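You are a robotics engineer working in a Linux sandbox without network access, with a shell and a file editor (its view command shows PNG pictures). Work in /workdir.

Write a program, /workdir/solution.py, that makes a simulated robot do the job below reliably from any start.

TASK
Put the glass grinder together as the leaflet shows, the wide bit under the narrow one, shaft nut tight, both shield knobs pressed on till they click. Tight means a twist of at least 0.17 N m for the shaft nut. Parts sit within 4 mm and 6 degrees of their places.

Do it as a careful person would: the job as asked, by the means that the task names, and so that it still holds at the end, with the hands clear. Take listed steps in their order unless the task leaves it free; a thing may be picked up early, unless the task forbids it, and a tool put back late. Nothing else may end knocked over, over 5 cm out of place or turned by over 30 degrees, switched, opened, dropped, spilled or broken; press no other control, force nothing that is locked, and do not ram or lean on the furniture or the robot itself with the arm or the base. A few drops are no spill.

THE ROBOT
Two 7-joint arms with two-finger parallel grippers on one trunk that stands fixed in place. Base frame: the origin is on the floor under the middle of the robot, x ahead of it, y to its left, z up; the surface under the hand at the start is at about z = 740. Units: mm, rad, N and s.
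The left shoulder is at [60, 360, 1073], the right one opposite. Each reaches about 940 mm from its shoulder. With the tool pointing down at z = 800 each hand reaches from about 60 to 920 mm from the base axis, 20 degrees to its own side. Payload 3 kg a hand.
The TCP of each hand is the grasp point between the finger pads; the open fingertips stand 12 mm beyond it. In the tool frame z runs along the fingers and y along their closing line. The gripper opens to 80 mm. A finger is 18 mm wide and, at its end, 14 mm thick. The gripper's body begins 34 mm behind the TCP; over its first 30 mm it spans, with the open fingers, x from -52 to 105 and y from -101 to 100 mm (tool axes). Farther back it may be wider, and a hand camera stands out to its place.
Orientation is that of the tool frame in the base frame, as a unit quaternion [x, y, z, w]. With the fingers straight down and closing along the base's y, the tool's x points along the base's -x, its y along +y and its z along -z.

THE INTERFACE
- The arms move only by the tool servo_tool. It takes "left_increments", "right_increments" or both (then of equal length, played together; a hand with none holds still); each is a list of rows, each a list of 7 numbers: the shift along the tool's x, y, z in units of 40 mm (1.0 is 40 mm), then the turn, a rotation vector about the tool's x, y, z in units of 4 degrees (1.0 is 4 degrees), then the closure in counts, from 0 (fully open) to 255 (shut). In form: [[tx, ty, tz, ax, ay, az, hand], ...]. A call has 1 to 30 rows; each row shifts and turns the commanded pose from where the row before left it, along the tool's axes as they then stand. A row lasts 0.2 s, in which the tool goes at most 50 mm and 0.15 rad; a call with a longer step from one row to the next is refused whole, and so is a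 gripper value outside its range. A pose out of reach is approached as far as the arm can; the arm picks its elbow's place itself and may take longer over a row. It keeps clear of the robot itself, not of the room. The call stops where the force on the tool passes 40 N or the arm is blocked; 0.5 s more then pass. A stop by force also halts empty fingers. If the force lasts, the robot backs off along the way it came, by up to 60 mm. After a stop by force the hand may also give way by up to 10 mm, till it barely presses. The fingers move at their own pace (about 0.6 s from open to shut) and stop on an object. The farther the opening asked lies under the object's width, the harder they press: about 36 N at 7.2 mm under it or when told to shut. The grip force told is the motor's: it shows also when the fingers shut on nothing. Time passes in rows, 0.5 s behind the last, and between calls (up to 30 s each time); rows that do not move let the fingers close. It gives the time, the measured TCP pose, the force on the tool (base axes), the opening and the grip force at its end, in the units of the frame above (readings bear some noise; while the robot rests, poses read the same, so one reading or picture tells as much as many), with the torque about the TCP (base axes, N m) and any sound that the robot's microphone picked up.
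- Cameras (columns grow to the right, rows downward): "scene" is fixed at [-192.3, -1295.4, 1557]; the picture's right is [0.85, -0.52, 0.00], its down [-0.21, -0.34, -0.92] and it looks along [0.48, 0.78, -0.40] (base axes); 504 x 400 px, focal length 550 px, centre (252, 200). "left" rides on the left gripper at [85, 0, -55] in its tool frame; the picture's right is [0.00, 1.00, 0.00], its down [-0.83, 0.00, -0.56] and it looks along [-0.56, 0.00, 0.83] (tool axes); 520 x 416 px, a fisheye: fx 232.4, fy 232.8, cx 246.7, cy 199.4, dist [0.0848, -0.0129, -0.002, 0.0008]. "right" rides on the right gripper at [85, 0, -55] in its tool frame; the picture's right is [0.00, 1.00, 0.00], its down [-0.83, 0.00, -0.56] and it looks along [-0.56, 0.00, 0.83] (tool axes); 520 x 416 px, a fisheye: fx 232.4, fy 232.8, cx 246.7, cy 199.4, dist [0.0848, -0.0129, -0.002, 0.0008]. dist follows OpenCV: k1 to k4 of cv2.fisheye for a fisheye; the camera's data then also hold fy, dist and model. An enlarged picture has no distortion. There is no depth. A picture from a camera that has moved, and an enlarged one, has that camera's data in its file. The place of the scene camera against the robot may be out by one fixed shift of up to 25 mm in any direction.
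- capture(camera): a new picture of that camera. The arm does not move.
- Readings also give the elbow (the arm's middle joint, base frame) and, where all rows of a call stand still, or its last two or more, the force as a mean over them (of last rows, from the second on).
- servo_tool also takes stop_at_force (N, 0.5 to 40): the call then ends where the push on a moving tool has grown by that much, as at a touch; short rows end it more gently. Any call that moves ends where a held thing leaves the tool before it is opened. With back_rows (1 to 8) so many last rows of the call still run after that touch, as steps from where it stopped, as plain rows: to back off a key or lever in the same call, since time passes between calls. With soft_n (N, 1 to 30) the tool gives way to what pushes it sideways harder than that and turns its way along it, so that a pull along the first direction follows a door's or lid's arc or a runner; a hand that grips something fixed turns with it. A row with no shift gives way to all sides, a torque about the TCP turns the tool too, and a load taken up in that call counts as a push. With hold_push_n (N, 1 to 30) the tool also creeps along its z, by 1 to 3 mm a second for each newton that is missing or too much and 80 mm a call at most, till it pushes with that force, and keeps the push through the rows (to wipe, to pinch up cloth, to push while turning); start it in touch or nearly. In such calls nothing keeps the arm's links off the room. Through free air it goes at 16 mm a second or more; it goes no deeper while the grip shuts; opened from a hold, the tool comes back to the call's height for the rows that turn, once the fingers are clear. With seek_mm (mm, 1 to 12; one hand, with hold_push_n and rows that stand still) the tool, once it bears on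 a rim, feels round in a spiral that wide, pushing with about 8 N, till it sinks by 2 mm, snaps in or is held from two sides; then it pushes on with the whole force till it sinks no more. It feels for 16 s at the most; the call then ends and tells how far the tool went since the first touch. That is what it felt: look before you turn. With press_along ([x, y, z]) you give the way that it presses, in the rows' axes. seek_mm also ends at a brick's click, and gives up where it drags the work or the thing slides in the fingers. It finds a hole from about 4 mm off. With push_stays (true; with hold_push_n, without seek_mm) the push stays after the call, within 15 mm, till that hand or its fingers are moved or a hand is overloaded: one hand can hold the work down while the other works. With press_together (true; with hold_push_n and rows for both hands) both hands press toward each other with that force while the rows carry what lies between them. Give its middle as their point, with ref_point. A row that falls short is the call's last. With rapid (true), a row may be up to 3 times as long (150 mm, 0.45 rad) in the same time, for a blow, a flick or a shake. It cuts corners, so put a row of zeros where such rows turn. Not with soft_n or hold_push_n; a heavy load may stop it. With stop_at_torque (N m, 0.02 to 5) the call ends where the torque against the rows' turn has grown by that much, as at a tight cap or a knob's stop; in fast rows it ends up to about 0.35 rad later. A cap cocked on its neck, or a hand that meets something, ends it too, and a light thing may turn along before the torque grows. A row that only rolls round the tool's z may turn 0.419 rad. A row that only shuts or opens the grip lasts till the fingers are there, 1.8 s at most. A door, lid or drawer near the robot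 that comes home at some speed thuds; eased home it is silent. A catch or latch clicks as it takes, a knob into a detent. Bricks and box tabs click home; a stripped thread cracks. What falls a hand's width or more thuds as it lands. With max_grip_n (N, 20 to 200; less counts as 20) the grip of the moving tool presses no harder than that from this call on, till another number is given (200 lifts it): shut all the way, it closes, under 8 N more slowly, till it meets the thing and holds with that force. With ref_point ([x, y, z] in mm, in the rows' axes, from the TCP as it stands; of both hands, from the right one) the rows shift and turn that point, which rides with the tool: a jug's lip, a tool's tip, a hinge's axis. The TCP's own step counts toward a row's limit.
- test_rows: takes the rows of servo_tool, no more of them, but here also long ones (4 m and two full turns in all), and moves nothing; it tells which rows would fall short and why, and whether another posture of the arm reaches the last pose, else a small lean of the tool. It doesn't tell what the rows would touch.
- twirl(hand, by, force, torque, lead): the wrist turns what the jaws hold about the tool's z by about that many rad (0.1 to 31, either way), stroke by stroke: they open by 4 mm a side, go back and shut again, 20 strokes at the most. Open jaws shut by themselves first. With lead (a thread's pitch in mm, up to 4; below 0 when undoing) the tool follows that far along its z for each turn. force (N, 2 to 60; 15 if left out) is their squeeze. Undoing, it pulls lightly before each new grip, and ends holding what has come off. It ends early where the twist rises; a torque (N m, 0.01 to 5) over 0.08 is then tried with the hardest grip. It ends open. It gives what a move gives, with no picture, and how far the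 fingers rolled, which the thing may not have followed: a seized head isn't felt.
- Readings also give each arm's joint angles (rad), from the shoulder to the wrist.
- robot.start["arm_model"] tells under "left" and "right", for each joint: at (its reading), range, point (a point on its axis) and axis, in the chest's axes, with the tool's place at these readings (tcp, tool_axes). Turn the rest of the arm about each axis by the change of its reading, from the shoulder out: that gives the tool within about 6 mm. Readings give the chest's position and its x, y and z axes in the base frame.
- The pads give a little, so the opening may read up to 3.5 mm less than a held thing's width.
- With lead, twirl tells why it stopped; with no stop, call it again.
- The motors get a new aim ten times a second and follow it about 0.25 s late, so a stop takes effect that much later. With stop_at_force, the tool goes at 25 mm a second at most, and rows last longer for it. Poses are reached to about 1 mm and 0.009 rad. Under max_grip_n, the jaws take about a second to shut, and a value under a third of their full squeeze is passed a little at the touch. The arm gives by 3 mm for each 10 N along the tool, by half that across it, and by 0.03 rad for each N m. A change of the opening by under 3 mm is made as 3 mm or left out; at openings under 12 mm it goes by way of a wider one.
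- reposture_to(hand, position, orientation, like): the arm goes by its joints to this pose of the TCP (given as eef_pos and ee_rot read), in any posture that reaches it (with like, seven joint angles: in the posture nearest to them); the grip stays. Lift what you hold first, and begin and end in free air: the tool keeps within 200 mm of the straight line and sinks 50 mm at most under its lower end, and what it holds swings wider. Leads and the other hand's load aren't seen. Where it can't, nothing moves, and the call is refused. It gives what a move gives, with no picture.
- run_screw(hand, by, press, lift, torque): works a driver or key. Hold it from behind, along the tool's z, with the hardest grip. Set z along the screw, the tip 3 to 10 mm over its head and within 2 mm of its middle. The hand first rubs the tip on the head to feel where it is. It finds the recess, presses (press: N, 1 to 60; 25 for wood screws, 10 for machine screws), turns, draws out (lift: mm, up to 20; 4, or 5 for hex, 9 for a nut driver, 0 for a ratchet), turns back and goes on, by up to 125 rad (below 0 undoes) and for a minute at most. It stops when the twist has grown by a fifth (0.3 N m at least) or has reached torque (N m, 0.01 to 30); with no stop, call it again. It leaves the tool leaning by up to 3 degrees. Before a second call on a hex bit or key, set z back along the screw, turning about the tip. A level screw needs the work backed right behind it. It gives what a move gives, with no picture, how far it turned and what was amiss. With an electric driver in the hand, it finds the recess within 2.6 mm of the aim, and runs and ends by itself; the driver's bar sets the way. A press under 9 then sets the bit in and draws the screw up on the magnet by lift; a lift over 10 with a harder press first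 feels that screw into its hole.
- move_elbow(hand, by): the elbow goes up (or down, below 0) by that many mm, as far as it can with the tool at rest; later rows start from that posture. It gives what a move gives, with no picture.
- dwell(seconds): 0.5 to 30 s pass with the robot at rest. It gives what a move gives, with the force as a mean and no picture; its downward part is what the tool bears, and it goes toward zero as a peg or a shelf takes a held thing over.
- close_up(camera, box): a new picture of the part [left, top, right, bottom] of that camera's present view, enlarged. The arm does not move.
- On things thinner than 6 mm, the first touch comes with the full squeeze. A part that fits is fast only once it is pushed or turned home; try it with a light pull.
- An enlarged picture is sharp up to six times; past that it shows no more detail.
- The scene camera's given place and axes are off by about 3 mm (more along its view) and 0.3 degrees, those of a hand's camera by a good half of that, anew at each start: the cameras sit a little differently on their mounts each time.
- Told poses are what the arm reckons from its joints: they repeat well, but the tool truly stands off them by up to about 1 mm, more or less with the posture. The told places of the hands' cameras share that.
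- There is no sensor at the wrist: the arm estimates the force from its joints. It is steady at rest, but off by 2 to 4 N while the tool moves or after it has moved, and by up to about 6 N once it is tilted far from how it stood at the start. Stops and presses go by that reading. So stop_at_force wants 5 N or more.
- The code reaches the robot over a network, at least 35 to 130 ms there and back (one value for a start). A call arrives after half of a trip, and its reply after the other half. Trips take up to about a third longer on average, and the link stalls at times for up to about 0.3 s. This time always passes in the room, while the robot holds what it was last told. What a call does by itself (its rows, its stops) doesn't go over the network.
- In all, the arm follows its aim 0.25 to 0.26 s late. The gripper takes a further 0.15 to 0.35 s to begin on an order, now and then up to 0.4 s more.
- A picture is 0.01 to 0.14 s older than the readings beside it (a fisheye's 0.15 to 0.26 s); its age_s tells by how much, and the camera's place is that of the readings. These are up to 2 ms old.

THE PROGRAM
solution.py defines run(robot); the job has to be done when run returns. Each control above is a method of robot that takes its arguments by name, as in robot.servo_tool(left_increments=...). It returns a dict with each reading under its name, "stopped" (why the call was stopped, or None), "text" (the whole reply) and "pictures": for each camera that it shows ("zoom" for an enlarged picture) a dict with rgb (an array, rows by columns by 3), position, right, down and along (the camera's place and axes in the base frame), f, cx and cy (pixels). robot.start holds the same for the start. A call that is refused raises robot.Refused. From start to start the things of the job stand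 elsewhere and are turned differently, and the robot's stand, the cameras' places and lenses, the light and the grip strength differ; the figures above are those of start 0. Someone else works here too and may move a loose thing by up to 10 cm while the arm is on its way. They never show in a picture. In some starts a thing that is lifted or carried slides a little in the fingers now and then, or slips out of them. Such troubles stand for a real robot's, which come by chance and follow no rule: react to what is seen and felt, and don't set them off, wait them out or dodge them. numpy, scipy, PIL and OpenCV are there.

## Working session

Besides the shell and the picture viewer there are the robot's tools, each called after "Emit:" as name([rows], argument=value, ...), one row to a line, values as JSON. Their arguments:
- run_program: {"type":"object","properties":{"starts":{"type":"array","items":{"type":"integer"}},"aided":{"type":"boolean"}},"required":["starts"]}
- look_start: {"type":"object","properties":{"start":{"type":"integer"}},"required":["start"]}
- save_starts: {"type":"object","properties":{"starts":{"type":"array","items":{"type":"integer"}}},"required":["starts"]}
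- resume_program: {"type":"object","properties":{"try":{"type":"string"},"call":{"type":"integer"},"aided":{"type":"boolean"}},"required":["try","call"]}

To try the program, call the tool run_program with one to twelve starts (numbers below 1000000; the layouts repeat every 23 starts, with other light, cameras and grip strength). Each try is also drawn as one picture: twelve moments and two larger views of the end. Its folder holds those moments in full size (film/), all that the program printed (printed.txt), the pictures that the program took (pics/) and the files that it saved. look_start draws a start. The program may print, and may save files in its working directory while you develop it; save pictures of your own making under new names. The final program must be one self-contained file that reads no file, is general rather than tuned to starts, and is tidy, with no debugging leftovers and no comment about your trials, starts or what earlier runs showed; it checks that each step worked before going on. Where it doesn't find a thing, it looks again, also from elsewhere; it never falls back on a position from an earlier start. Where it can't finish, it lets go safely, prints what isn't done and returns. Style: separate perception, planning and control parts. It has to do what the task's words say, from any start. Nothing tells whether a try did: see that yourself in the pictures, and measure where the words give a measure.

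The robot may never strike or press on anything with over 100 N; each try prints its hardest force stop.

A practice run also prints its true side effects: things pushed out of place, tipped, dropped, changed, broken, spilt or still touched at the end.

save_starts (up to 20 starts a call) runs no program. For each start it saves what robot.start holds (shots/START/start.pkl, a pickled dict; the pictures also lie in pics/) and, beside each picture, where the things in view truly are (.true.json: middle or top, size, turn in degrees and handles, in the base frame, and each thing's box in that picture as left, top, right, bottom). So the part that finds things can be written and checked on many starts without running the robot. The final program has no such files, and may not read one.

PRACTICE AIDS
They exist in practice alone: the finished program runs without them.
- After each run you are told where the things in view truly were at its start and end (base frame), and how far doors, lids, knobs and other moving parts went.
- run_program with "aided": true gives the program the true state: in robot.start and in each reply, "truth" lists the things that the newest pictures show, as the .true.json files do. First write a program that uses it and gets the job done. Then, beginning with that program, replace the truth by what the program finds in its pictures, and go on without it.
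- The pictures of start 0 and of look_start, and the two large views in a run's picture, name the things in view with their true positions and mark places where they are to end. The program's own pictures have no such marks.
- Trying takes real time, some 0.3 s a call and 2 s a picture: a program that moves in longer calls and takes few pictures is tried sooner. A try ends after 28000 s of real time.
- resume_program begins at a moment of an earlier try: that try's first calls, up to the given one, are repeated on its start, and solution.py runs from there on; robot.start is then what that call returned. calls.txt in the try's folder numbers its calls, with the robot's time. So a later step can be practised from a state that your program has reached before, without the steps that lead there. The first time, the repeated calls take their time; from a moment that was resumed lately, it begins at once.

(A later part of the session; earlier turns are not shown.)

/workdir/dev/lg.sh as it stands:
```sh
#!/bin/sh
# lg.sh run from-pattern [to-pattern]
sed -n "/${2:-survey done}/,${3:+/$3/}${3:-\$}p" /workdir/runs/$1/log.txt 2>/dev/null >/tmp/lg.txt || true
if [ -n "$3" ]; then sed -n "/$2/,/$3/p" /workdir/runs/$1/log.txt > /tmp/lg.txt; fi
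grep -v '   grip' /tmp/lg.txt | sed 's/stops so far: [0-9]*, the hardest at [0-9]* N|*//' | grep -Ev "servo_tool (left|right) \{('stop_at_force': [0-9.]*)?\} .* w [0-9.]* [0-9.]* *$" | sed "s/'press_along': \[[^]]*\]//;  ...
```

```bash
cd /workdir/dev; W=190 ./lg.sh 046_start31 'survey done' | head -30; grep "examine" ../runs/046_start31/log.txt | head -16 | cut -c1-150
```

```text
[60 c211 t327] survey done cpu 15 real 183
[60 c211 t327] ===== clear
[60 c211 t327] route shaft seal [714. -7. 742.] None 3.0s
[60 c211 t327] route shaft seal [714. -7. 742.] None 2.4s
[60 c211 t327] room for shaft seal ('housing', array([60.6 , 44.19, 0. ]), ['wide bit']) 4.3s
[60 c211 t327] route wide bit [784. 40. 751.] None 3.0s
[60 c211 t327] MISHAP no hand can move the wide bit
[60 c212 t342] ===== clear
[60 c212 t342] route shaft seal [714. -7. 742.] None 3.0s
[60 c212 t342] route shaft seal [714. -7. 742.] None 2.4s
[60 c212 t342] room for shaft seal ('housing', array([60.6 , 44.19, 0. ]), ['wide bit']) 3.2s
[60 c212 t342] route wide bit [784. 40. 751.] None 2.6s
[60 c212 t342] MISHAP no hand can move the wide bit
[60 c213 t356] ===== clear
[60 c213 t356] route shaft seal [714. -7. 742.] None 2.1s
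[60 c213 t356] route shaft seal [714. -7. 742.] None 2.1s
[60 c213 t356] room for shaft seal ('housing', array([60.6 , 44.19, 0. ]), ['wide bit']) 2.5s
[60 c213 t356] route wide bit [784. 40. 751.] None 2.1s
[60 c213 t356] MISHAP no hand can move the wide bit
[60 c214 t366] ===== clear
[60 c214 t366] route shaft seal [714. -7. 742.] None 2.1s
[60 c214 t366] route shaft seal [714. -7. 742.] None 1.9s
[60 c214 t366] room for shaft seal ('housing', array([60.6 , 44.19, 0. ]), ['wide bit']) 2.5s
[60 c214 t366] route wide bit [784. 40. 751.] None 2.2s
[60 c214 t366] MISHAP no hand can move the wide bit
[60 c215 t377] ===== clear
[60 c215 t377] route shaft seal [714. -7. 742.] None 2.0s
[60 c215 t377] route shaft seal [714. -7. 742.] None 2.2s
[60 c215 t377] room for shaft seal ('housing', array([60.6 , 44.19, 0. ]), ['wide bit']) 2.9s
[60 c215 t377] route wide bit [784. 40. 751.] None 2.2s
[35 c125 t181] examine water tray [576.1 372.  755.8] yaw 16.3 tilt 0.2 err [-0.9  0.   0.8] tr(yaw -164.0 tilt 0) score 0.68 0.4s
[37 c131 t190] examine work grid [769.5 437.8 749.5] yaw 7.3 tilt 0.2 err [-0.5  0.8  1.5] tr(yaw 7.0 tilt 0) score 0.74 0.4s
[39 c137 t198] examine work grid [926.8 453.4 749.3] yaw -62.7 tilt 0.4 err [-0.2  0.4  1.3] tr(yaw -63.0 tilt 0) score 0.78 0.4s
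[41 c144 t211] examine eye shield [638.3 602.6 750.3] yaw -0.6 tilt 0.2 err [-0.7  0.6  0.3] tr(yaw -1.0 tilt 0) score 0.81 0.3s
[44 c155 t233] examine fence [ 613.2 -321.1  751.1] yaw 155.2 tilt 0.2 err [-0.8 -0.1 -0.9] tr(yaw 155.0 tilt 0) score 0.68 2.7s
[46 c163 t248] examine shaft seal [714.4  -6.9 742.4] yaw -1.5 tilt 0.2 err [-0.6  0.1 -1.6] tr(yaw -55.0 tilt 180) score 0.73 0.2s
[48 c171 t261] examine filler block [ 548.7 -287.9  747.1] yaw 31.8 tilt 89.9 err [-0.3  0.1 -0.9] tr(yaw 31.0 tilt 90) score 0.75 0.2s
[50 c178 t272] examine wick sponge [552.5  -5.  751. ] yaw -107.6 tilt 90.1 err [-0.5 -0.  -1. ] tr(yaw -175.0 tilt 90) score 0.98 0.2s
[52 c184 t285] examine wide bit [784.4  40.2 751. ] yaw -1.8 tilt 0.0 err [-0.6  0.2 -1. ] tr(yaw 15.0 tilt 0) score 0.73 0.2s
[54 c191 t297] examine narrow bit [ 488.1 -269.9  749.4] yaw -42.8 tilt 0.1 err [-0.9  0.1 -0.6] tr(yaw 151.0 tilt 0) score 0.86 0.3s
[56 c198 t307] examine shaft nut [ 618.  -241.   759.5] yaw -5.8 tilt 0.1  score 0.81 0.2s
[58 c205 t319] examine shield knob [527.5  79.  747.2] yaw -73.0 tilt 0.1  score 0.79 0.2s
[60 c211 t327] examine shield knob [513.3 -37.2 746.9] yaw -66.4 tilt 0.1  score 0.73 0.2s
[85 c359 t639] examine shaft seal [380.4   6.3 742.6] yaw -37.6 tilt 0.1 err [ -0.6   0.3 -36.4] tr(yaw -43.0 tilt 179) score 0.74 0.1s
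[109 c517 t876] examine filler block [381.7   3.5 752.7] yaw 39.8 tilt 0.2 err [-0.3  0.5  0.7] tr(yaw 40.0 tilt 180) score 0.97 0.2s
[114 c551 t924] examine filler block [379.8   5.  751.3] yaw 39.8 tilt 0.2 err [ -1.2  -0.  -37.7] tr(yaw 40.0 tilt 179) score 0.85 0.2s
```

```bash
cd /workdir/dev; python3 d2.py 046_start35 4 +400 73 74 75 76 78 79 80 83; cp /tmp/m.png /tmp/m1.png; ls *.py | tr '\n' ' '; cat t23.py
```

```text
ba.py ba2.py build.py chk.py crop.py d2.py data.py e1.py e10.py e2.py e3.py e4.py e5.py e6.py e7.py e8.py e9.py fit1.py fit2.py geom_old.py lib0.py lib1.py log.py mont.py np.py pm.py pmodels.py q.py sim.py slips.py sub.py t10.py t11.py t12.py t13.py t14.py t15.py t16.py t17.py t18.py t19.py t2.py t20.py t21.py t22.py t23.py t24.py t25.py t26.py t27.py t28.py t29.py t3.py t30.py t31.py t32.py t33.py t34.py t35.py t36.py t37.py t38.py t39.py t4.py t40.py t41.py t42.py t5.py t50.py t6.py t7.py t8.py t9.py t_kin.py tmap.py tri.py und.py from t22 import *
def setup(run,k,which=0):
    w,d=world(run,'scene.pkl',Job);step=w.steps[k]
    for s in w.steps[:k]:
        th=w.loose(s.kind)[0];th.pose=w.seat_of(s);w.placed[s]=th
    th=w.loose(step.kind)[which];return w,step,th,Space(w.obstacles(th))
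def why(run,k,which=0):
    w,step,th,sp=setup(run,k,which);print(run,step.name,th.centre.round(),[(t.kind.name,round(clearance(*th.body,*t.body,60.))) for t in w.scene.things if t is not th and clearance(*th.body,*t.body,60.)<60])
    for arm in w.arms:
        st=Station(arm,sp,roughly(th),grasps_of(th.kind),part=th.body)
        ks=np.argsort(st.bounds)[:np.isfinite(st.bounds).sum()];ok=[k for k in ks[:400] if st.best(k)]
        print('  ',arm.name,len(ks),len(ok),[(tl(st.best(k).tool),st.grasps[k].width,round(st.best(k).cost,1)) for k in ok[:2]],'dist %.0f'%length((th.centre-arm.kinematics.shoulder)[:2]))
if __name__=='__main__':
    for a in sys.argv[1:]: r,*k=a.split(',');why(r,*map(int,k))
```

View /tmp/m1.png

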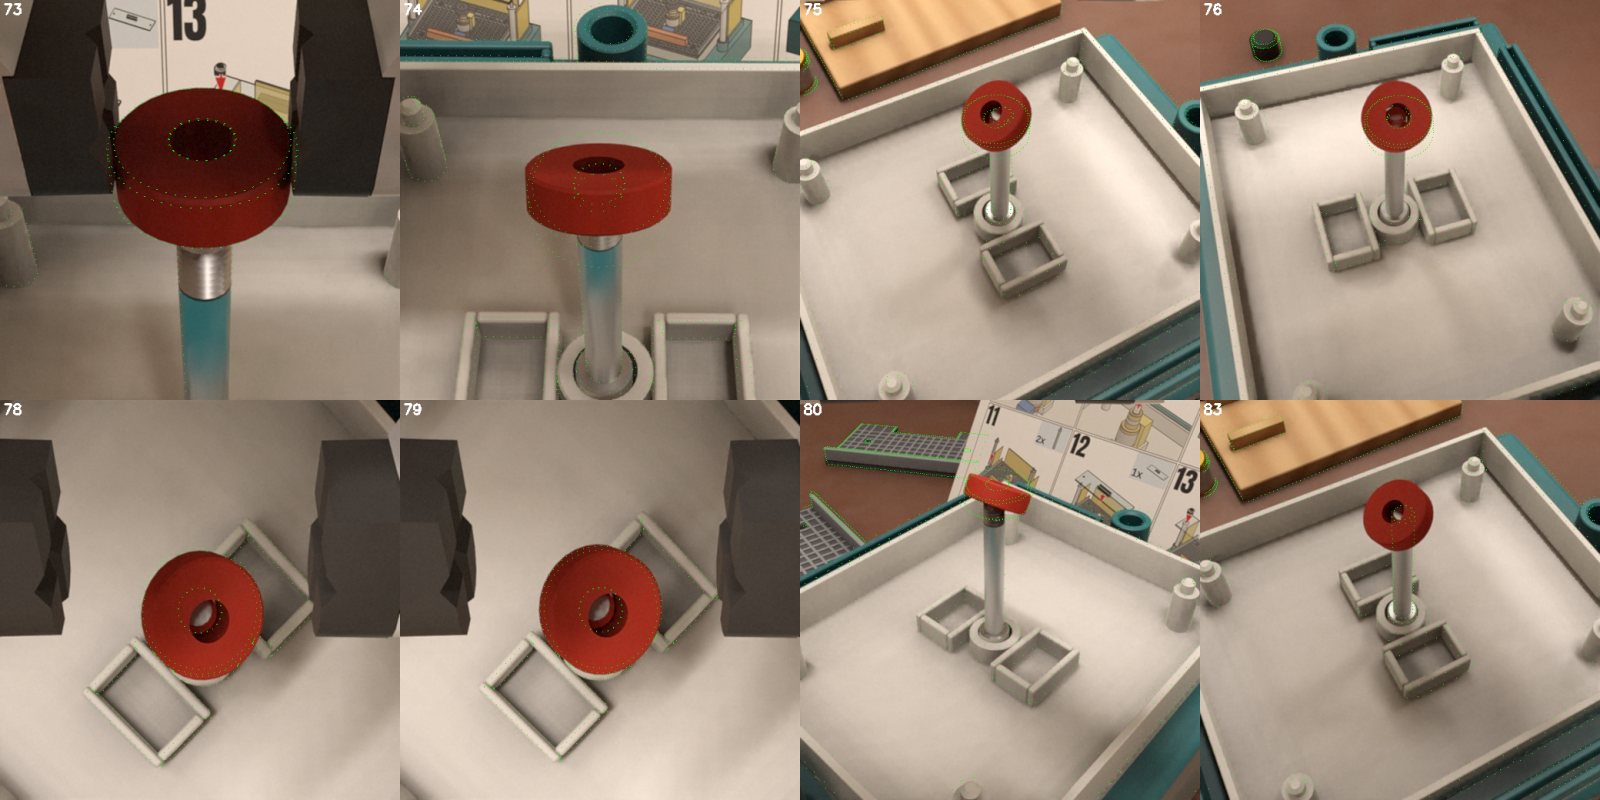

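View /workdir/runs/046_start31/film.png

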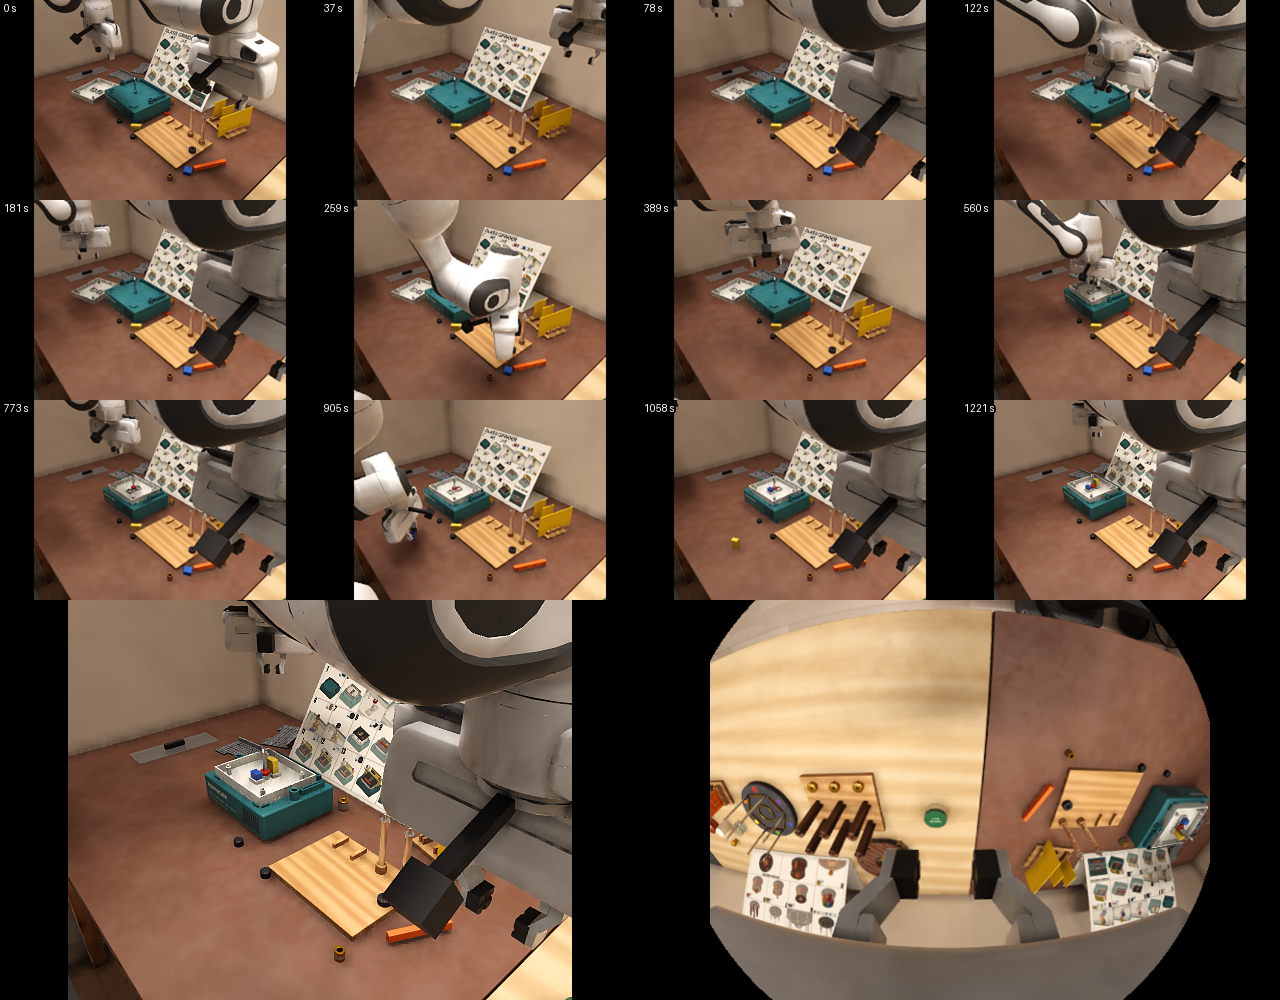

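```bash
cd /workdir/dev; W=170 ./lg.sh 046_start31 state01 | grep -E "route|room|MISHAP|=====|housing" | grep -v group | cut -c1-170 | head -60; grep -h "SEATED" ../runs/04[0246]*/log.txt | grep -o "tilt [0-9]*" | sort | uniq -c | sort -k3 -n | tr '\n' ';'
```

```text
[70 c266 t487] ===== shaft seal state01_266.pkl cpu 149 real 431
[70 c266 t487] route shaft seal [714. -7. 742.] None 2.3s
[70 c266 t487] route shaft seal [714. -7. 742.] None 1.9s
[70 c266 t487] room for shaft seal ('housing', array([13.9, 42.8, 0. ]), []) 4.3s
[72 c272 t502] near housing [655.3 130.6 815.2] yaw -90.0 tilt 0.8 err [0.3 0.6 0.2] d [0.1 0.2 -0.1 0.4 -0.7 -0. ] s 0.63 [70, 71]
[75 c294 t533] housing housing [657.4 141.9 815.9] yaw -89.8 tilt 0.1 err [0.4 0.9 0.9] 
[75 c294 t533] route shaft seal [714. -7. 742.] None 3.0s
[75 c294 t533] MISHAP no hand can move the shaft seal
[75 c294 t533] route shaft seal [714. -7. 742.] None 3.6s
[75 c294 t533] route shaft seal [714. -7. 742.] None 3.3s
[75 c294 t533] room for shaft seal ('housing', array([26.35, 36.48, 0. ]), []) 5.6s
[77 c301 t555] near housing [657.6 141.3 815.3] yaw -89.9 tilt 0.1 err [0.6 0.3 0.3] d [0.2 -0.6 -0.6 -0.2 -0. -0. ] s 0.54 [75, 76]
[80 c318 t582] housing housing [673.8 167.9 815.1] yaw -89.0 tilt 0.2 err [0.8 0.9 0.1] 
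[80 c318 t582] route shaft seal [714. -7. 742.] ('5.1', 'right', '[714. -11. 753.] yaw 88 lean 0', 'rest [378. 1. 755.] yaw 60 lean 0') 0.5s
[82 c339 t613] route shaft seal [714. -7. 790.] ('2.3', 'right', '[714. -11. 801.] yaw 89 lean 0', 'rest [381. 1. 755.] yaw 100 lean 0')
[85 c359 t639] route shaft seal [380. 6. 743.] ('3.3', 'left', '[380. 6. 754.] yaw -68 lean 0', 'direct [669. 168. 865.] yaw -44 lean 0') 0.2s
[87 c380 t670] route shaft seal [380. 8. 792.] ('0.1', 'left', '[380. 8. 802.] yaw -67 lean 0', 'direct [669. 167. 865.] yaw -44 lean 1')
[96 c431 t752] near housing [672.4 167.2 815.6] yaw -88.2 tilt 0.3 err [-0.6 0.2 0.6] d [-0.1 0.2 -0.4 -0.3 0.1 0.8] s 0.56 [95]
[99 c451 t784] housing housing [660.7 152.2 815.7] yaw -88.5 tilt 0.2 err [-0.3 0.2 0.7] 
[101 c457 t791] near housing [661.1 152.2 815.4] yaw -88.6 tilt 0.7 err [0.1 0.2 0.4] d [0.4 -0. -0.3 0.3 -0.5 -0.1] s 0.41 [99, 100]
[104 c479 t822] housing housing [659. 142.8 815.7] yaw -88.1 tilt 0.0 err [-0. 0.8 0.7] 
[104 c479 t822] ===== filler block state02_479.pkl cpu 185 real 653
[104 c479 t822] route filler block [549. -288. 747.] ('7.1', 'left', '[546. -284. 758.] yaw -58 lean 30', 'rest [389. 10. 760.] yaw 30 lean 52') 1.4s
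[106 c496 t846] route filler block [549. -288. 795.] ('3.7', 'left', '[546. -284. 805.] yaw -58 lean 30', 'rest [386. -3. 759.] yaw -50 lean 52')
[109 c517 t876] route filler block [382. 3. 753.] ('1.1', 'right', '[380. 6. 765.] yaw 130 lean 15', 'direct [628. 142. 839.] yaw -178 lean 15') 0.4s
[111 c537 t906] route filler block [380. 3. 798.] ('2.1', 'right', '[379. 4. 810.] yaw 130 lean 15', 'rest [379. 6. 765.] yaw 130 lean 14')
[114 c551 t924] route filler block [380. 5. 751.] ('1.1', 'left', '[382. 3. 763.] yaw -50 lean 15', 'direct [628. 142. 839.] yaw -178 lean 15') 0.3s
[116 c572 t953] route filler block [381. 6. 799.] ('0.7', 'left', '[382. 4. 811.] yaw -50 lean 15', 'direct [629. 142. 839.] yaw -178 lean 15')
[122 c595 t986] ===== wick sponge state03_595.pkl cpu 189 real 754
[122 c595 t986] route wick sponge [552. -5. 751.] ('10.2', 'right', '[555. -11. 764.] yaw -71 lean 45', 'rest [386. -5. 771.] yaw 120 lean 38') 7.5s
[124 c612 t1019] route wick sponge [552. -4. 799.] ('3.8', 'right', '[555. -12. 811.] yaw -71 lean 45', 'rest [385. -3. 774.] yaw 120 lean 32')
[127 c629 t1049] route wick sponge [383. -1. 759.] ('0.9', 'left', '[381. -2. 771.] yaw -151 lean 15', 'direct [680. 143. 848.] yaw 2 lean 15') 0.3s
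[129 c650 t1082] route wick sponge [383. 2. 808.] ('0.9', 'left', '[381. 0. 819.] yaw -150 lean 15', 'direct [679. 143. 847.] yaw 2 lean 11')
[135 c673 t1115] ===== wide bit state04_673.pkl cpu 198 real 860
[135 c673 t1115] route wide bit [784. 40. 751.] None 3.3s
[135 c673 t1115] route wide bit [784. 40. 751.] None 2.9s
[135 c673 t1115] room for wide bit ('housing', array([-10.15, 28.23, 0. ]), []) 10.5s
[136 c677 t1137] near housing [659.2 143.2 815.4] yaw -88.2 tilt 0.1 err [0.2 1.2 0.4] d [1. 0.6 -0.5 0. 0.1 0. ] s 0.58 [135]
[139 c694 t1161] housing housing [652.2 152.1 815.6] yaw -88.8 tilt 0.3 err [-6.8 10.1 0.6] 
[139 c694 t1161] route wide bit [784. 40. 751.] None 3.4s
[139 c694 t1161] MISHAP no hand can move the wide bit
[139 c694 t1161] route wide bit [784. 40. 751.] None 4.2s
[139 c694 t1161] route wide bit [784. 40. 751.] None 3.5s
[139 c694 t1161] room for wide bit ('housing', array([17.14, 24.62, 0. ]), []) 13.2s
[140 c698 t1191] near housing [652.8 151.5 815.4] yaw -88.8 tilt 0.5 err [-6.2 9.5 0.4] d [0.6 -0.6 -0.2 0.4 -0. 0. ] s 0.47 [139]
[143 c721 t1221] housing housing [663.4 165.2 815.5] yaw -90.1 tilt 0.2 err [4.4 23.2 0.5] 
[143 c721 t1221] route wide bit [784. 40. 751.] None 4.7s
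[143 c721 t1221] MISHAP no hand can move the wide bit
[143 c721 t1221] route wide bit [784. 40. 751.] None 7.0s
[143 c721 t1221] route wide bit [784. 40. 751.] None 5.6s
[143 c721 t1221] room for wide bit ('housing', array([-24.3 , -17.59, 0. ]), []) 13.8s
 self.make_room(thing)
 File "solution.py", line 2880, in make_room
    320 tilt 0;     41 tilt 1;     11 tilt 2;     12 tilt 3;     32 tilt 4;      1 tilt 5;      1 tilt 6;      2 tilt 7;      1 tilt 8;      3 tilt 21;      1 tilt 22;     16 tilt 31;      1 tilt 56;      1 tilt 73;      2 tilt 152;      3 tilt 155;      2 tilt 157;      1 tilt 174;      6 tilt 176;      2 tilt 177;      1 tilt 178;      6 tilt 179;     14 tilt 180;
```

```bash
cd /workdir; sed -n '/state01_266/,/route shaft seal.*5.1/p' runs/046_start31/log.txt | grep -E "servo_tool|grip" | cut -c1-260 | head -20; grep -l "room for" runs/0*/log.txt | tr '\n' ' '; grep -h -A6 "room for.*housing" runs/040*/log.txt runs/042*/log.txt runs/044*/log.txt| grep -E "room|stop_at_force': 28|housing housing" | cut -c1-220 | head -30
```

```text
[72 c281 t513]    grip 8.0 40.9
[72 c282 t514]    servo_tool left {'stop_at_force': 28.0} [653.4, 141.5, 859.5] F [3.6, 6.4, -1.4] w 8.0 41.0 stopped in row 5 (left hand): the force on the tool changed by as much as was asked; the commanded pose now lies on the row's line, as far along as th
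[77 c306 t562]    grip 8.0 41.2
[77 c307 t565]    servo_tool left {'stop_at_force': 28.0} [679.0, 177.8, 861.0] F [0.6, 0.4, -1.8] w 0.0 31.9 stopped in row 9 (left hand): the held thing left the tool; the commanded pose is now the measured one
runs/039_start1/log.txt runs/039_start5/log.txt runs/039_start9/log.txt runs/040_start16/log.txt runs/040_start18/log.txt runs/040_start2/log.txt runs/040_start4/log.txt runs/041_start16/log.txt runs/042_start8/log.txt runs/044_start1/log.txt runs/044_start12/log.txt runs/044_start5/log.txt runs/046_start28/log.txt runs/046_start31/log.txt [62 c216 t356] room for shaft seal ('housing', array([-28.33,   9.88,   0.  ]), []) 5.1s
[63 c231 t388]    servo_tool left {'stop_at_force': 28.0} [629.8, 254.8, 860.7] F [-12.0, 2.3, 2.5] w 7.8 35.7 stopped in row 5 (left hand): the force on the tool changed by as much as was asked; the commanded pose now l
[66 c242 t406] housing housing [635.2 256.2 815.3] yaw -89.7 tilt 0.3 err [0.2 1.2 0.3] tr(yaw -90.0 tilt 0)
[66 c242 t406] room for shaft seal ('housing', array([-30.  ,  -0.18,   0.  ]), []) 4.2s
[71 c265 t456] housing housing [611.3 257.  813.5] yaw -88.2 tilt 0.2 err [ 0.3  1.  -1.5] tr(yaw -89.0 tilt 0)
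[59 c207 t323] room for shaft seal ('housing', array([17.67, 24.24,  0.  ]), []) 7.5s
[64 c234 t374] housing housing [662.1 143.9 816.2] yaw -90.1 tilt 0.2 err [ 0.1 -0.1  1.2] tr(yaw -90.0 tilt 0)
[69 c273 t447] room for wide bit ('housing', array([-28.51,   9.34,   0.  ]), ['shield knob']) 8.1s
[105 c492 t790] room for shaft seal ('housing', array([ 18.35, -23.73,   0.  ]), []) 11.5s
[107 c510 t831]    servo_tool left {'stop_at_force': 28.0} [655.4, 134.1, 858.9] F [8.7, -3.4, -1.5] w 8.2 26.7 stopped in row 4 (left hand): the force on the tool changed by as much as was asked; the commanded pose now 
[110 c521 t849] housing housing [659.8 133.3 816.3] yaw -88.1 tilt 0.1 err [0.8 0.3 1.3] tr(yaw -88.0 tilt 0)
[63 c230 t380] room for wide bit ('housing', array([-28.55,   9.2 ,   0.  ]), []) 39.9s
[67 c257 t459] housing housing [715.6 151.1 815.4] yaw -85.5 tilt 0.0 err [-0.4 -0.9  0.4] tr(yaw -85.0 tilt 0)
[371 c1692 t3240] room for shield post ('housing', array([-15.93, -42.08,   0.  ]), []) 77.0s
[375 c1719 t3307] housing housing [666.9 264.9 815.6] yaw -5.5 tilt 0.2 err [-0.1  0.9  0.6] tr(yaw -6.0 tilt 0)
```

```bash
cd /workdir/dev; W=170 ./lg.sh 046_start40 state15 state16 | cut -c1-170 | tail -32;  W=170 ./lg.sh 046_start41 state11 state13 | grep -B5 -A3 MISHAP | cut -c1-170; grep -h "left the tool" ../runs/046*/log.txt | cut -c1-130
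```

```text
[206 c1070 t1781] refit shield post [782. 198.7 873.9] yaw 159.1 tilt 0.6 err [1. -1.3 -0.1] d [-0.9 -0.8 -0. 0.1 -0.5 -0. ] s 0.20 [201, 204, 205]
[206 c1070 t1781] refit shield post [582.8 275.7 873.9] yaw 159.1 tilt 0.1 err [1.8 -2.3 -0.1] d [-0.2 -0. 0. -0.1 -0.1 -0. ] s 0.17 [201, 204, 205]
[206 c1079 t1792] left f7.0 [683.4, 237.5, 950.3] F [0.2, 0.5, 0.6] w 11.7 31.9 stop 8: force
[206 c1079 t1792] lowered, left 5.9
[206 c1080 t1809] left {push: 12.0, , 'seek_mm': 3} [683.2, 235.0, 950.1] F [1.1, 1.1, 5.9] w 11.7 32.1 went: [-0.7, -2.2, 0.0]
[208 c1088 t1821] SEATED [3.3 5.9] s 0.69 TRUE off [4. -5. 5.] tilt 4 [206, 207]
[208 c1088 t1821] route eye shield [685. 235. 942.] ('0.5', 'left', '[685. 235. 950.] yaw -22 lean 3', 'direct [683. 238. 944.] yaw -21 lean 0') 0.4s
[209 c1092 t1828] near eye shield [685. 234.8 941.7] yaw 158.3 tilt 3.4 err [-0. -0.2 0.7] d [0.1 -0.1 -0.1 0.3 0.7 -0.2] s 0.75 [208]
[211 c1106 t1844] held eye shield d(tool) [-0.4 0. 0.4 -0.1 0.1 -0.1] err [-0.6 -1. 0.7] [209, 210]
[211 c1106 t1844] route eye shield [685. 235. 989.] ('0.0', 'left', '[685. 235. 998.] yaw -22 lean 3', 'direct [683. 238. 945.] yaw -21 lean 0')
[212 c1109 t1846] group housing d [0.2 -0. 0.4 -0. 0. 0. ] err [2.3 -2. 0.4] s 0.31 [211]
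[214 c1111 t1846] held eye shield d(tool) [-0.4 0. 0.1 0.1 0.1 -0.1] err [0.4 -0.4 -0.5] [212, 213]
[216 c1116 t1851] held eye shield d(tool) [0.4 -0. -0.1 -0. -0.1 0. ] err [-0.2 -0.8 0.5] [214, 215]
[216 c1116 t1851] group housing d [0.1 -0. -0.3 -0. 0. 0.1] err [2.4 -2. 0.1] s 0.34 [211, 214, 215] 0.2s
[216 c1116 t1851] refit shield post [783.5 199.8 874.1] yaw 159.2 tilt 0.2 err [3.5 -1.2 0.1] d [0.2 0.1 0. 0.1 0.1 -0. ] s 0.10 [211, 214, 215]
[216 c1116 t1851] refit shield post [583.2 275.6 874.1] yaw 159.2 tilt 0.0 err [2.2 -2.4 0.1] d [0. -0. -0. -0. -0. 0.] s 0.14 [211, 214, 215]
[216 c1124 t1861] left f7.0 [683.0, 237.6, 957.1] F [-0.1, 0.2, 0.4] w 11.7 31.9 stop 6: force
[216 c1124 t1861] lowered, left 12.1
[216 c1125 t1878] left {push: 12.0, , 'seek_mm': 3} [685.8, 237.4, 957.1] F [-0.3, 1.9, 10.6] w 11.7 31.8 went: [2.8, 0.1, 0.0]
[216 c1125 t1878] MISHAP the eye shield does not go into its seat
[219 c1138 t1904] group housing d [-0.8 0.1 0.8 -0.1 0. -0. ] err [-0.2 0.3 -1.4] s 0.48 [216, 217, 218] 0.2s
[219 c1138 t1904] housing housing [678.8 235.3 813.6] yaw 159.0 tilt 0.1 err [-0.2 0.3 -1.4] 
[219 c1138 t1904] route eye shield [390. 529. 1092.] ('0.0', 'left', '[389. 529. 1101.] yaw 0 lean 0', 'direct [680. 240. 943.] yaw -21 lean 0')
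[220 c1145 t1919] group housing d [-0.2 -1.2 -0.1 0. 0. 0.2] err [-0.4 -0.9 -0.1] s 0.30 [219]
[222 c1147 t1919] held eye shield d(tool) [-0.1 0. 0. 0.1 0.2 -0.1] err [-0.1 -0.3 -0.3] [220, 221]
[224 c1152 t1923] held eye shield d(tool) [0. -0. -0. -0.1 -0. -0. ] err [0. -0.7 -0.3] [222, 223]
[224 c1152 t1923] group housing d [-0. -0. 0.1 -0. 0. 0. ] err [-0.4 -0.9 0. ] s 0.27 [219, 222, 223] 0.2s
[224 c1152 t1923] refit shield post [780.4 200. 874. ] yaw 159.3 tilt 0.8 err [-0.6 0. -0. ] d [-0.1 -0.8 0. 0.7 -0.1 -0. ] s 0.18 [219, 222, 223]
[224 c1152 t1923] refit shield post [580.4 276.6 874. ] yaw 159.2 tilt 0.0 err [-0.6 -1.4 0. ] d [0.1 -0. -0.1 0. -0. -0. ] s 0.76 [219, 222, 223]
[224 c1156 t1930] lowered, left -0.8
[226 c1163 t1940] SEATED [0.5 -1.1] s 0.82 TRUE off [-1. -1. -1.] tilt 0 [224, 225]
[226 c1163 t1940] ===== shield knob state16_1163.pkl cpu 63 real 1648
[186 c986 t1633] held narrow guard d(tool) [0. -0.5 0. 0.6 -0. 0.2] err [4.3 2.1 10.3] [185]
[186 c986 t1633] route narrow guard [850. -104. 841.] ('0.2', 'right', '[830. -109. 862.] yaw -165 lean 15', 'direct [691. 80. 874.] yaw -178 lean 15')
[187 c990 t1639] group housing d [0.3 0.1 -0.1 -0. -0.1 -0.1] err [0.9 0.6 -0.1] s 0.50 [186]
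[188 c991 t1639] held narrow guard d(tool) [0. 0.2 0. -0.3 -0. 0.3] err [3.7 0.5 10.1] [187]
[189 c996 t1651] held narrow guard d(tool) [-6.3 0. 8.7 -0. -2.4 -0. ] err [-0.2 0.2 0.1] [188]
[189 c996 t1651] MISHAP the narrow guard has slid in the fingers
[189 c997 t1653] route narrow guard [708. 81. 927.] ('0.2', 'right', '[691. 80. 958.] yaw -178 lean 15', 'direct [694. 80. 883.] yaw -178 lean 18')
[190 c1000 t1656] group housing d [-0.6 -0. 0.5 0. -0.1 -0. ] err [0.5 0.5 0.5] s 0.54 [189]
[191 c1001 t1656] held narrow guard d(tool) [-0. 0.2 0. -0.2 -0. -0.2] err [-0.2 -0. 0.7] [190]
[146 c719 t1294]    servo_tool left {} [792.9, 413.3, 940.1] F [0.0, 1.2, 0.9] w 0.0 31.9 heard: thud|stopped in row 12 (left hand
[165 c828 t1448]    servo_tool left {} [660.7, -0.1, 885.1] F [-0.3, 0.9, 0.7] w 0.0 30.2 stopped in row 6 (left hand): the held t
[225 c1182 t2014]    servo_tool left {'stop_at_force': 30} [665.6, 184.2, 1003.0] F [-1.1, 1.2, 1.2] w 0.0 31.6 stopped in row 4 (
[79 c351 t585]    servo_tool left {} [534.3, 438.6, 899.3] F [0.0, -0.7, -1.9] w 0.0 22.7 stopped in row 6 (left hand): the held t
[148 c735 t1151]    servo_tool right {} [544.7, -136.1, 884.7] F [0.0, 0.9, -2.5] w 0.0 21.4 heard: thud|stopped in row 13 (right 
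[77 c307 t565]    servo_tool left {'stop_at_force': 28.0} [679.0, 177.8, 861.0] F [0.6, 0.4, -1.8] w 0.0 31.9 stopped in row 9 (le
[108 c494 t761]    servo_tool right {} [623.9, -229.7, 783.3] F [-1.0, 2.0, -0.4] w 0.0 25.0 stopped in row 1 (right hand): the he
[141 c702 t1212]    servo_tool left {} [737.2, 570.3, 888.5] F [-1.1, -0.2, 0.8] w 0.0 23.6 stopped in row 6 (left hand): the held
[94 c450 t698]    servo_tool left {} [513.6, 123.2, 778.2] F [1.0, -0.9, -0.6] w 10.2 29.5 stopped in row 1 (left hand): the held 
```

```bash
cd /workdir/dev; W=170 ./lg.sh 046_start40 state14 state16 | grep -E "group|route|=====" | cut -c1-170 | head -9; for r in ../runs/04[0246]_*; do sed -n '/state15/,/state16/p' $r/log.txt | grep "group housing" | head -2 | sed 's/.*group housing d//; s/tr(yaw[^)]*)//; s/\] *[0-9.]*s$/]/; s/  */ /g' | tr '\n' '|' | cut -c1-200; echo; done | grep -v '^$'; python3 d2.py 046_start40 3 +520 201 204 205
```

```text
[189 c989 t1648] ===== shield post state14_989.pkl cpu 55 real 1304
[189 c989 t1648] route shield post [676. -184. 818.] ('1.2', 'right', '[676. -184. 851.] yaw 46 lean 15', 'direct [580. 276. 909.] yaw -141 lean 15') 0.5s
[191 c1005 t1673] route shield post [675. -184. 863.] ('0.6', 'right', '[676. -184. 897.] yaw 45 lean 15', 'direct [580. 276. 909.] yaw -141 lean 15')
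[192 c1011 t1688] group housing d [1.7 -0.3 -2.4 -0. -0. -0.1] err [0.9 -2. -2.4] s 0.45 [191]
[194 c1016 t1693] group housing d [0.6 -0.4 -1.6 0. 0. 0. ] err [1.5 -2.4 -4. ] s 0.44 [191, 193]
[198 c1040 t1745] ===== eye shield state15_1040.pkl cpu 57 real 1387
[198 c1040 t1745] route eye shield [606. 647. 752.] ('0.3', 'left', '[606. 647. 760.] yaw 6 lean 0', 'direct [682. 237. 941.] yaw -21 lean 0') 0.6s
[201 c1060 t1770] route eye shield [605. 649. 797.] ('0.0', 'left', '[605. 649. 806.] yaw 6 lean 0', 'direct [682. 237. 941.] yaw -21 lean 0')
[202 c1063 t1776] group housing d [0.4 0.3 -0. 0. 0. 0.1] err [1.9 -2.2 -0. ] s 0.32 [201]
 [ 0. 1.1 0.7 0.1 -0.2 0.1] err [ 0.4 -0.5 0.7] s 0.46 [205]| [ 0.3 0.2 0.2 0.1 -0.2 0.1] err [ 0.8 -0.3 0.9] s 0.39 [205, 208, 209]|
 [ 0. 0.5 -1. -0. -0. -0. ] err [-0.4 0.7 -1. ] s 0.23 [208]| [-0.3 0.1 0.2 0.1 0.1 0.1] err [-0.3 0.7 0.3] s 0.79 [209, 210, 211]|
 [ 1. -0.1 0.8 -0. -0.1 0.1] err [-0.2 0.7 0.8] s 0.42 [223]| [-0.1 0.1 -0.1 -0. -0. -0. ] err [-0.3 0.8 0.7] s 0.39 [223, 226, 227]|
 [ 0.1 -0. 0.5 -0.1 0.1 0.2] err [-0.3 -0.4 0.5] s 0.64 [217]| [ 0. -0.1 -0. -0.1 0. 0. ] err [-0.3 -0.6 0.5] s 0.58 [217, 220, 221]|
 [ 1.1 -0.1 0.3 -0. 0. 0. ] err [-0.1 0.7 0.3] s 0.33 [192]| [-0.2 0.1 0.2 -0.1 0. 0. ] err [-0.3 0.8 0.5] s 0.25 [192, 195, 196]|
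 [-0.1 0.2 0.5 0. -0.1 0.1] err [ 0.3 -0.4 0.5] s 0.31 [213]| [ 0.1 0.1 -0.1 0. -0.1 0. ] err [ 0.4 -0.3 0.4] s 0.30 [213, 216, 217]|
 [-0.4 -0.4 -0.7 -0. 0. 0. ] err [-0.9 -0.1 -0.7] s 0.22 [200]| [ 0.1 -0.2 1. 0.1 -0.1 0.1] err [-0.1 0.9 1.3] s 0.67 [201, 202, 203]|
 [-0.3 -0.8 -0.4 -0.1 -0.1 0.1] err [ 0.7 0.3 -0.4] s 0.25 [214]| [ 0.1 -0.1 -0.4 -0.1 -0.1 -0. ] err [ 0.8 0.2 -0.8] s 0.32 [214, 217, 218]|
 [-0.3 -0.3 -0.4 0.2 0. 0. ] err [-1.1 0. -0.4] s 0.35 [231]| [-0. 0.3 0.2 0.2 0. 0. ] err [-1.1 0.3 -0.2] s 0.29 [231, 234, 235]|
 [-0.3 0.2 -0.7 0. 0. 0. ] err [-0.1 0.1 -0.7] s 0.50 [243]| [ 0. 0.1 0.1 -0. 0. 0.1] err [-0.1 0.2 -0.6] s 0.42 [243, 246, 247]|
 [ 0.9 -0.6 -0.2 -0.1 -0.1 0.1] err [ 0.2 -0.4 -0.2] s 0.34 [268]| [-0.1 -0.1 -0.2 -0.1 -0. -0. ] err [ 0.1 -0.5 -0.4] s 0.33 [268, 271, 272]|
 [-0. 0.1 0.1 -0.1 -0.1 0.1] err [ 0.7 -0.1 0.1] s 0.23 [215]| [-0. 0.2 1. -0. -0.2 0. ] err [-0.2 0.5 -0.4] s 0.56 [216, 217, 218]|
 [ 0.2 0. 0.1 -0.1 0. -0. ] err [-0.1 0.1 0.1] s 0.51 [195]| [ 0. -0.1 0. -0.1 0. -0. ] err [-0. -0. 0.1] s 0.54 [195, 198, 199]|
 [ 0.6 0. 0.5 0. -0.1 -0.1] err [-0.1 -0.4 0.5] s 0.43 [190]| [ 0.1 -0. -0. 0. -0.1 -0.1] err [-0.1 -0.5 0.5] s 0.37 [190, 193, 194]|
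 [-0.9 -1. 0.7 0. 0. 0.1] err [-0.3 0.1 0.7] s 0.27 [221]| [-0. 0.1 0.2 0. 0. 0. ] err [-0.3 0.2 1. ] s 0.24 [221, 224, 225]|
 [ 0.5 -0.4 0.3 -0.2 -0. -0.1] err [ 0.6 -0.5 0.3] s 0.31 [207]| [-0. -0.2 -0.1 -0.1 -0. -0. ] err [ 0.5 -0.7 0.2] s 0.27 [207, 210, 211]|
 [ 0.5 1.1 0.6 0. -0.1 0.2] err [1.2 0.9 0.6] s 0.23 [221]| [ 0.2 0.1 -0.2 0.1 0.1 0.2] err [ 0.6 -0.3 1.2] s 0.74 [222, 223, 224]|
 [ 1.9 0.2 -0.2 -0. -0.1 -0. ] err [ 0.9 0.6 -0.2] s 0.64 [290]| [-0.1 0.2 0.1 -0. -0.1 -0. ] err [1. 0.8 0.1] s 0.69 [293]|
 [-0.5 0.4 0.7 0.1 -0. 0.1] err [-0.1 -0.4 0.7] s 0.27 [222]|
 [-0.6 0.4 0.3 -0.1 -0.1 0.2] err [1.2 1.1 0.3] s 0.25 [195]| [ 0.5 0.1 0.4 0.2 -0.2 -0.1] err [1.4 0.3 0.8] s 0.66 [196, 197, 198]|
 [ 0.6 -0.1 0.4 -0. -0.1 -0.1] err [0.7 0.4 0.4] s 0.74 [226]| [ 0.1 0. 0.1 -0. -0.1 -0. ] err [0.8 0.4 0.5] s 0.64 [226, 229, 230]|
 [ 0.4 -0.4 -0.8 0. 0.1 -0.1] err [-0.7 0.1 -0.8] s 0.34 [188]| [-0.2 -0. 0.1 0. 0.1 -0. ] err [-0.9 0.1 -0.7] s 0.32 [188, 191, 192]|
 [ 0.4 0.3 -0. 0. 0. 0.1] err [ 1.9 -2.2 -0. ] s 0.32 [201]| [ 0.2 0.1 -0.1 0. 0. 0.1] err [ 2.1 -2.1 -0.1] s 0.32 [201, 204, 205]|
 [-0.3 0.9 -0.2 -0.1 -0. 0.1] err [ 0.8 0.7 -0.2] s 0.29 [212]| [ 0.2 -0.2 -0.2 -0.1 -0. 0. ] err [ 0.9 0.5 -0.4] s 0.25 [212, 215, 216]|
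```

View /tmp/m.png

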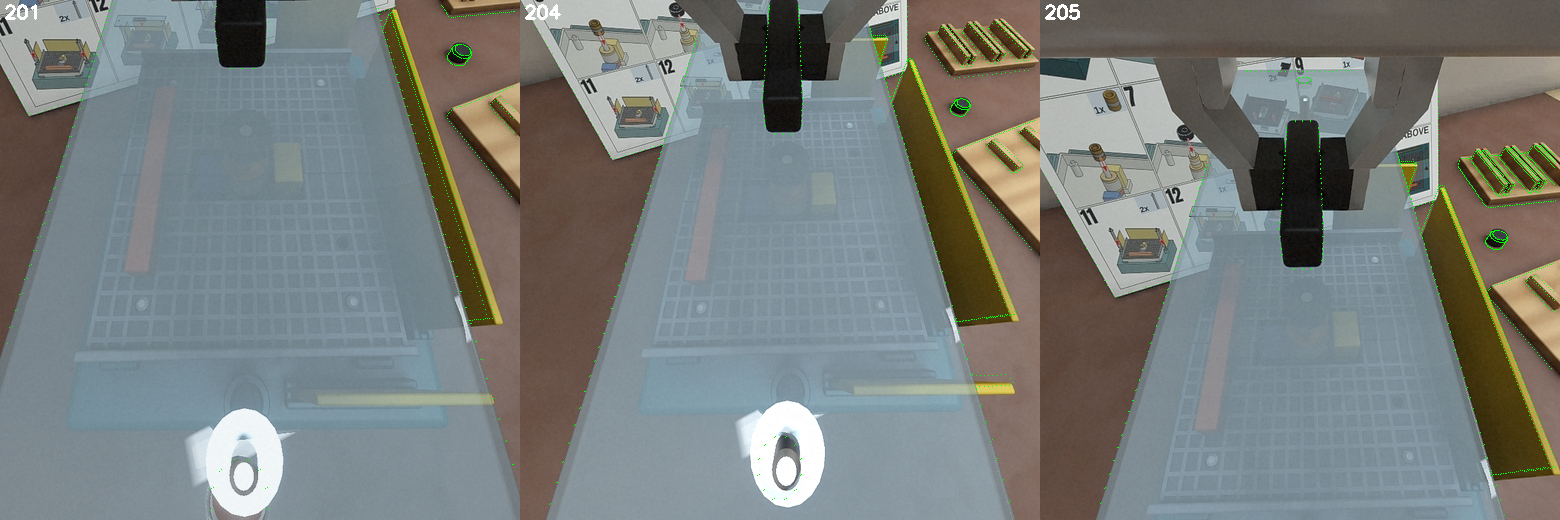

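```bash
cd /workdir/dev; grep -E "calib|group housing|route.*0\.[0-9]', '" ../runs/046_start40/log.txt | sed 's/tr(yaw[^)]*)//; s/  */ /g' | awk '/route/{match($0,/left|right/);h=substr($0,RSTART,RLENGTH);next}{print h,$0}' | cut -c1-130 | awk 'NR<4 || /^right/' ; W=170 ./lg.sh 046_start40 state14 state15 | cut -c1-170 | tail -16; python3 d2.py 046_start40 3 +520 191 193 196
```

```text
 [3 c10 t9] calib [ 3.82 -2.44 -3.38]
 [6 c20 t18] calib [ 0.42 -0.37 0.03]
 [27 c93 t124] group housing d [ 0. -0.2 0.1 -0. 0.1 -0.1] err [-0.1 -0.9 0.8] s 0.54 [24, 25, 26] 0.0s
right [161 c822 t1390] group housing d [-0.3 0.2 0. -0. 0. 0.1] err [-0.4 -1.3 0. ] s 0.50 [160] 0.1s
right [164 c831 t1406] group housing d [-0. 1. -0.1 -0. 0. -0. ] err [-0.4 -0.3 -0.1] s 0.58 [160, 163] 0.1s
right [169 c868 t1464] group housing d [-1. -0.8 0.1 0.1 0. 0. ] err [-1.5 -1.2 0.1] s 0.43 [168] 0.1s
right [172 c877 t1475] group housing d [ 0.3 0.4 -1.1 0.1 0.1 -0. ] err [-1.3 -0.8 -1. ] s 0.43 [168, 171] 0.1s
right [177 c922 t1545] group housing d [ 1.3 1.3 -0.7 0.1 0. 0. ] err [-0.1 0.7 -0.7] s 0.52 [176] 0.1s
right [180 c931 t1556] group housing d [ 0. -0. -0.3 0. -0. 0. ] err [-0.1 0.6 -1. ] s 0.54 [176, 179] 0.1s
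right [192 c1011 t1688] group housing d [ 1.7 -0.3 -2.4 -0. -0. -0.1] err [ 0.9 -2. -2.4] s 0.45 [191] 0.1s
right [194 c1016 t1693] group housing d [ 0.6 -0.4 -1.6 0. 0. 0. ] err [ 1.5 -2.4 -4. ] s 0.44 [191, 193] 0.1s
[189 c989 t1648] ===== shield post state14_989.pkl cpu 55 real 1304
[189 c989 t1648] route shield post [676. -184. 818.] ('1.2', 'right', '[676. -184. 851.] yaw 46 lean 15', 'direct [580. 276. 909.] yaw -141 lean 15') 0.5s
[190 c996 t1662] near shield post [675.4 -184.9 817.2] yaw 0.7 tilt 0.1 err [0.4 0.1 -0.8] d [-0.2 -0.5 -0.3 -0.1 0. -0.2] s 0.75 [189]
[191 c1005 t1673] held shield post d(tool) [-0.3 0.1 0.4 -0.2 0.1 -0.1] err [0. 0.5 -1.9] [190]
[191 c1005 t1673] route shield post [675. -184. 863.] ('0.6', 'right', '[676. -184. 897.] yaw 45 lean 15', 'direct [580. 276. 909.] yaw -141 lean 15')
[192 c1011 t1688] group housing d [1.7 -0.3 -2.4 -0. -0. -0.1] err [0.9 -2. -2.4] s 0.45 [191]
[193 c1012 t1688] held shield post d(tool) [0.3 -0.1 0.2 0.1 0.5 -0. ] err [0.4 0.5 -1.4] [192]
[194 c1016 t1693] held shield post d(tool) [-0.4 0. -0.1 -0. -0.5 -0. ] err [-0.5 0.5 -2.4] [193]
[194 c1016 t1693] group housing d [0.6 -0.4 -1.6 0. 0. 0. ] err [1.5 -2.4 -4. ] s 0.44 [191, 193]
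[194 c1019 t1697] right f7.0 [582.3, 275.7, 928.4] F [-1.2, 1.4, -0.6] w 11.8 32.4 stop 3: force
[194 c1019 t1697] lowered, left 23.9
[194 c1020 t1703] right {push: 12.0, , 'seek_mm': 3} [580.6, 279.0, 906.2] F [-1.0, 1.6, 1.0] w 11.8 32.2 went: [-1.8, 3.3, -22.2]|stop 2: sank
[194 c1021 t1705] right {push: 12.0, } [580.9, 279.3, 906.2] F [-2.1, -0.5, 11.6] w 11.8 32.0 
[196 c1032 t1726] SEATED [0.9 -0.5] s 0.39 TRUE off [0. -0. 0.] tilt 0 [194, 195]
[198 c1040 t1745] SEATED [0.6 -1. ] s 0.43 TRUE off [0. -0. 0.] tilt 0 [194, 195, 196, 197]
[198 c1040 t1745] ===== eye shield state15_1040.pkl cpu 57 real 1387
```

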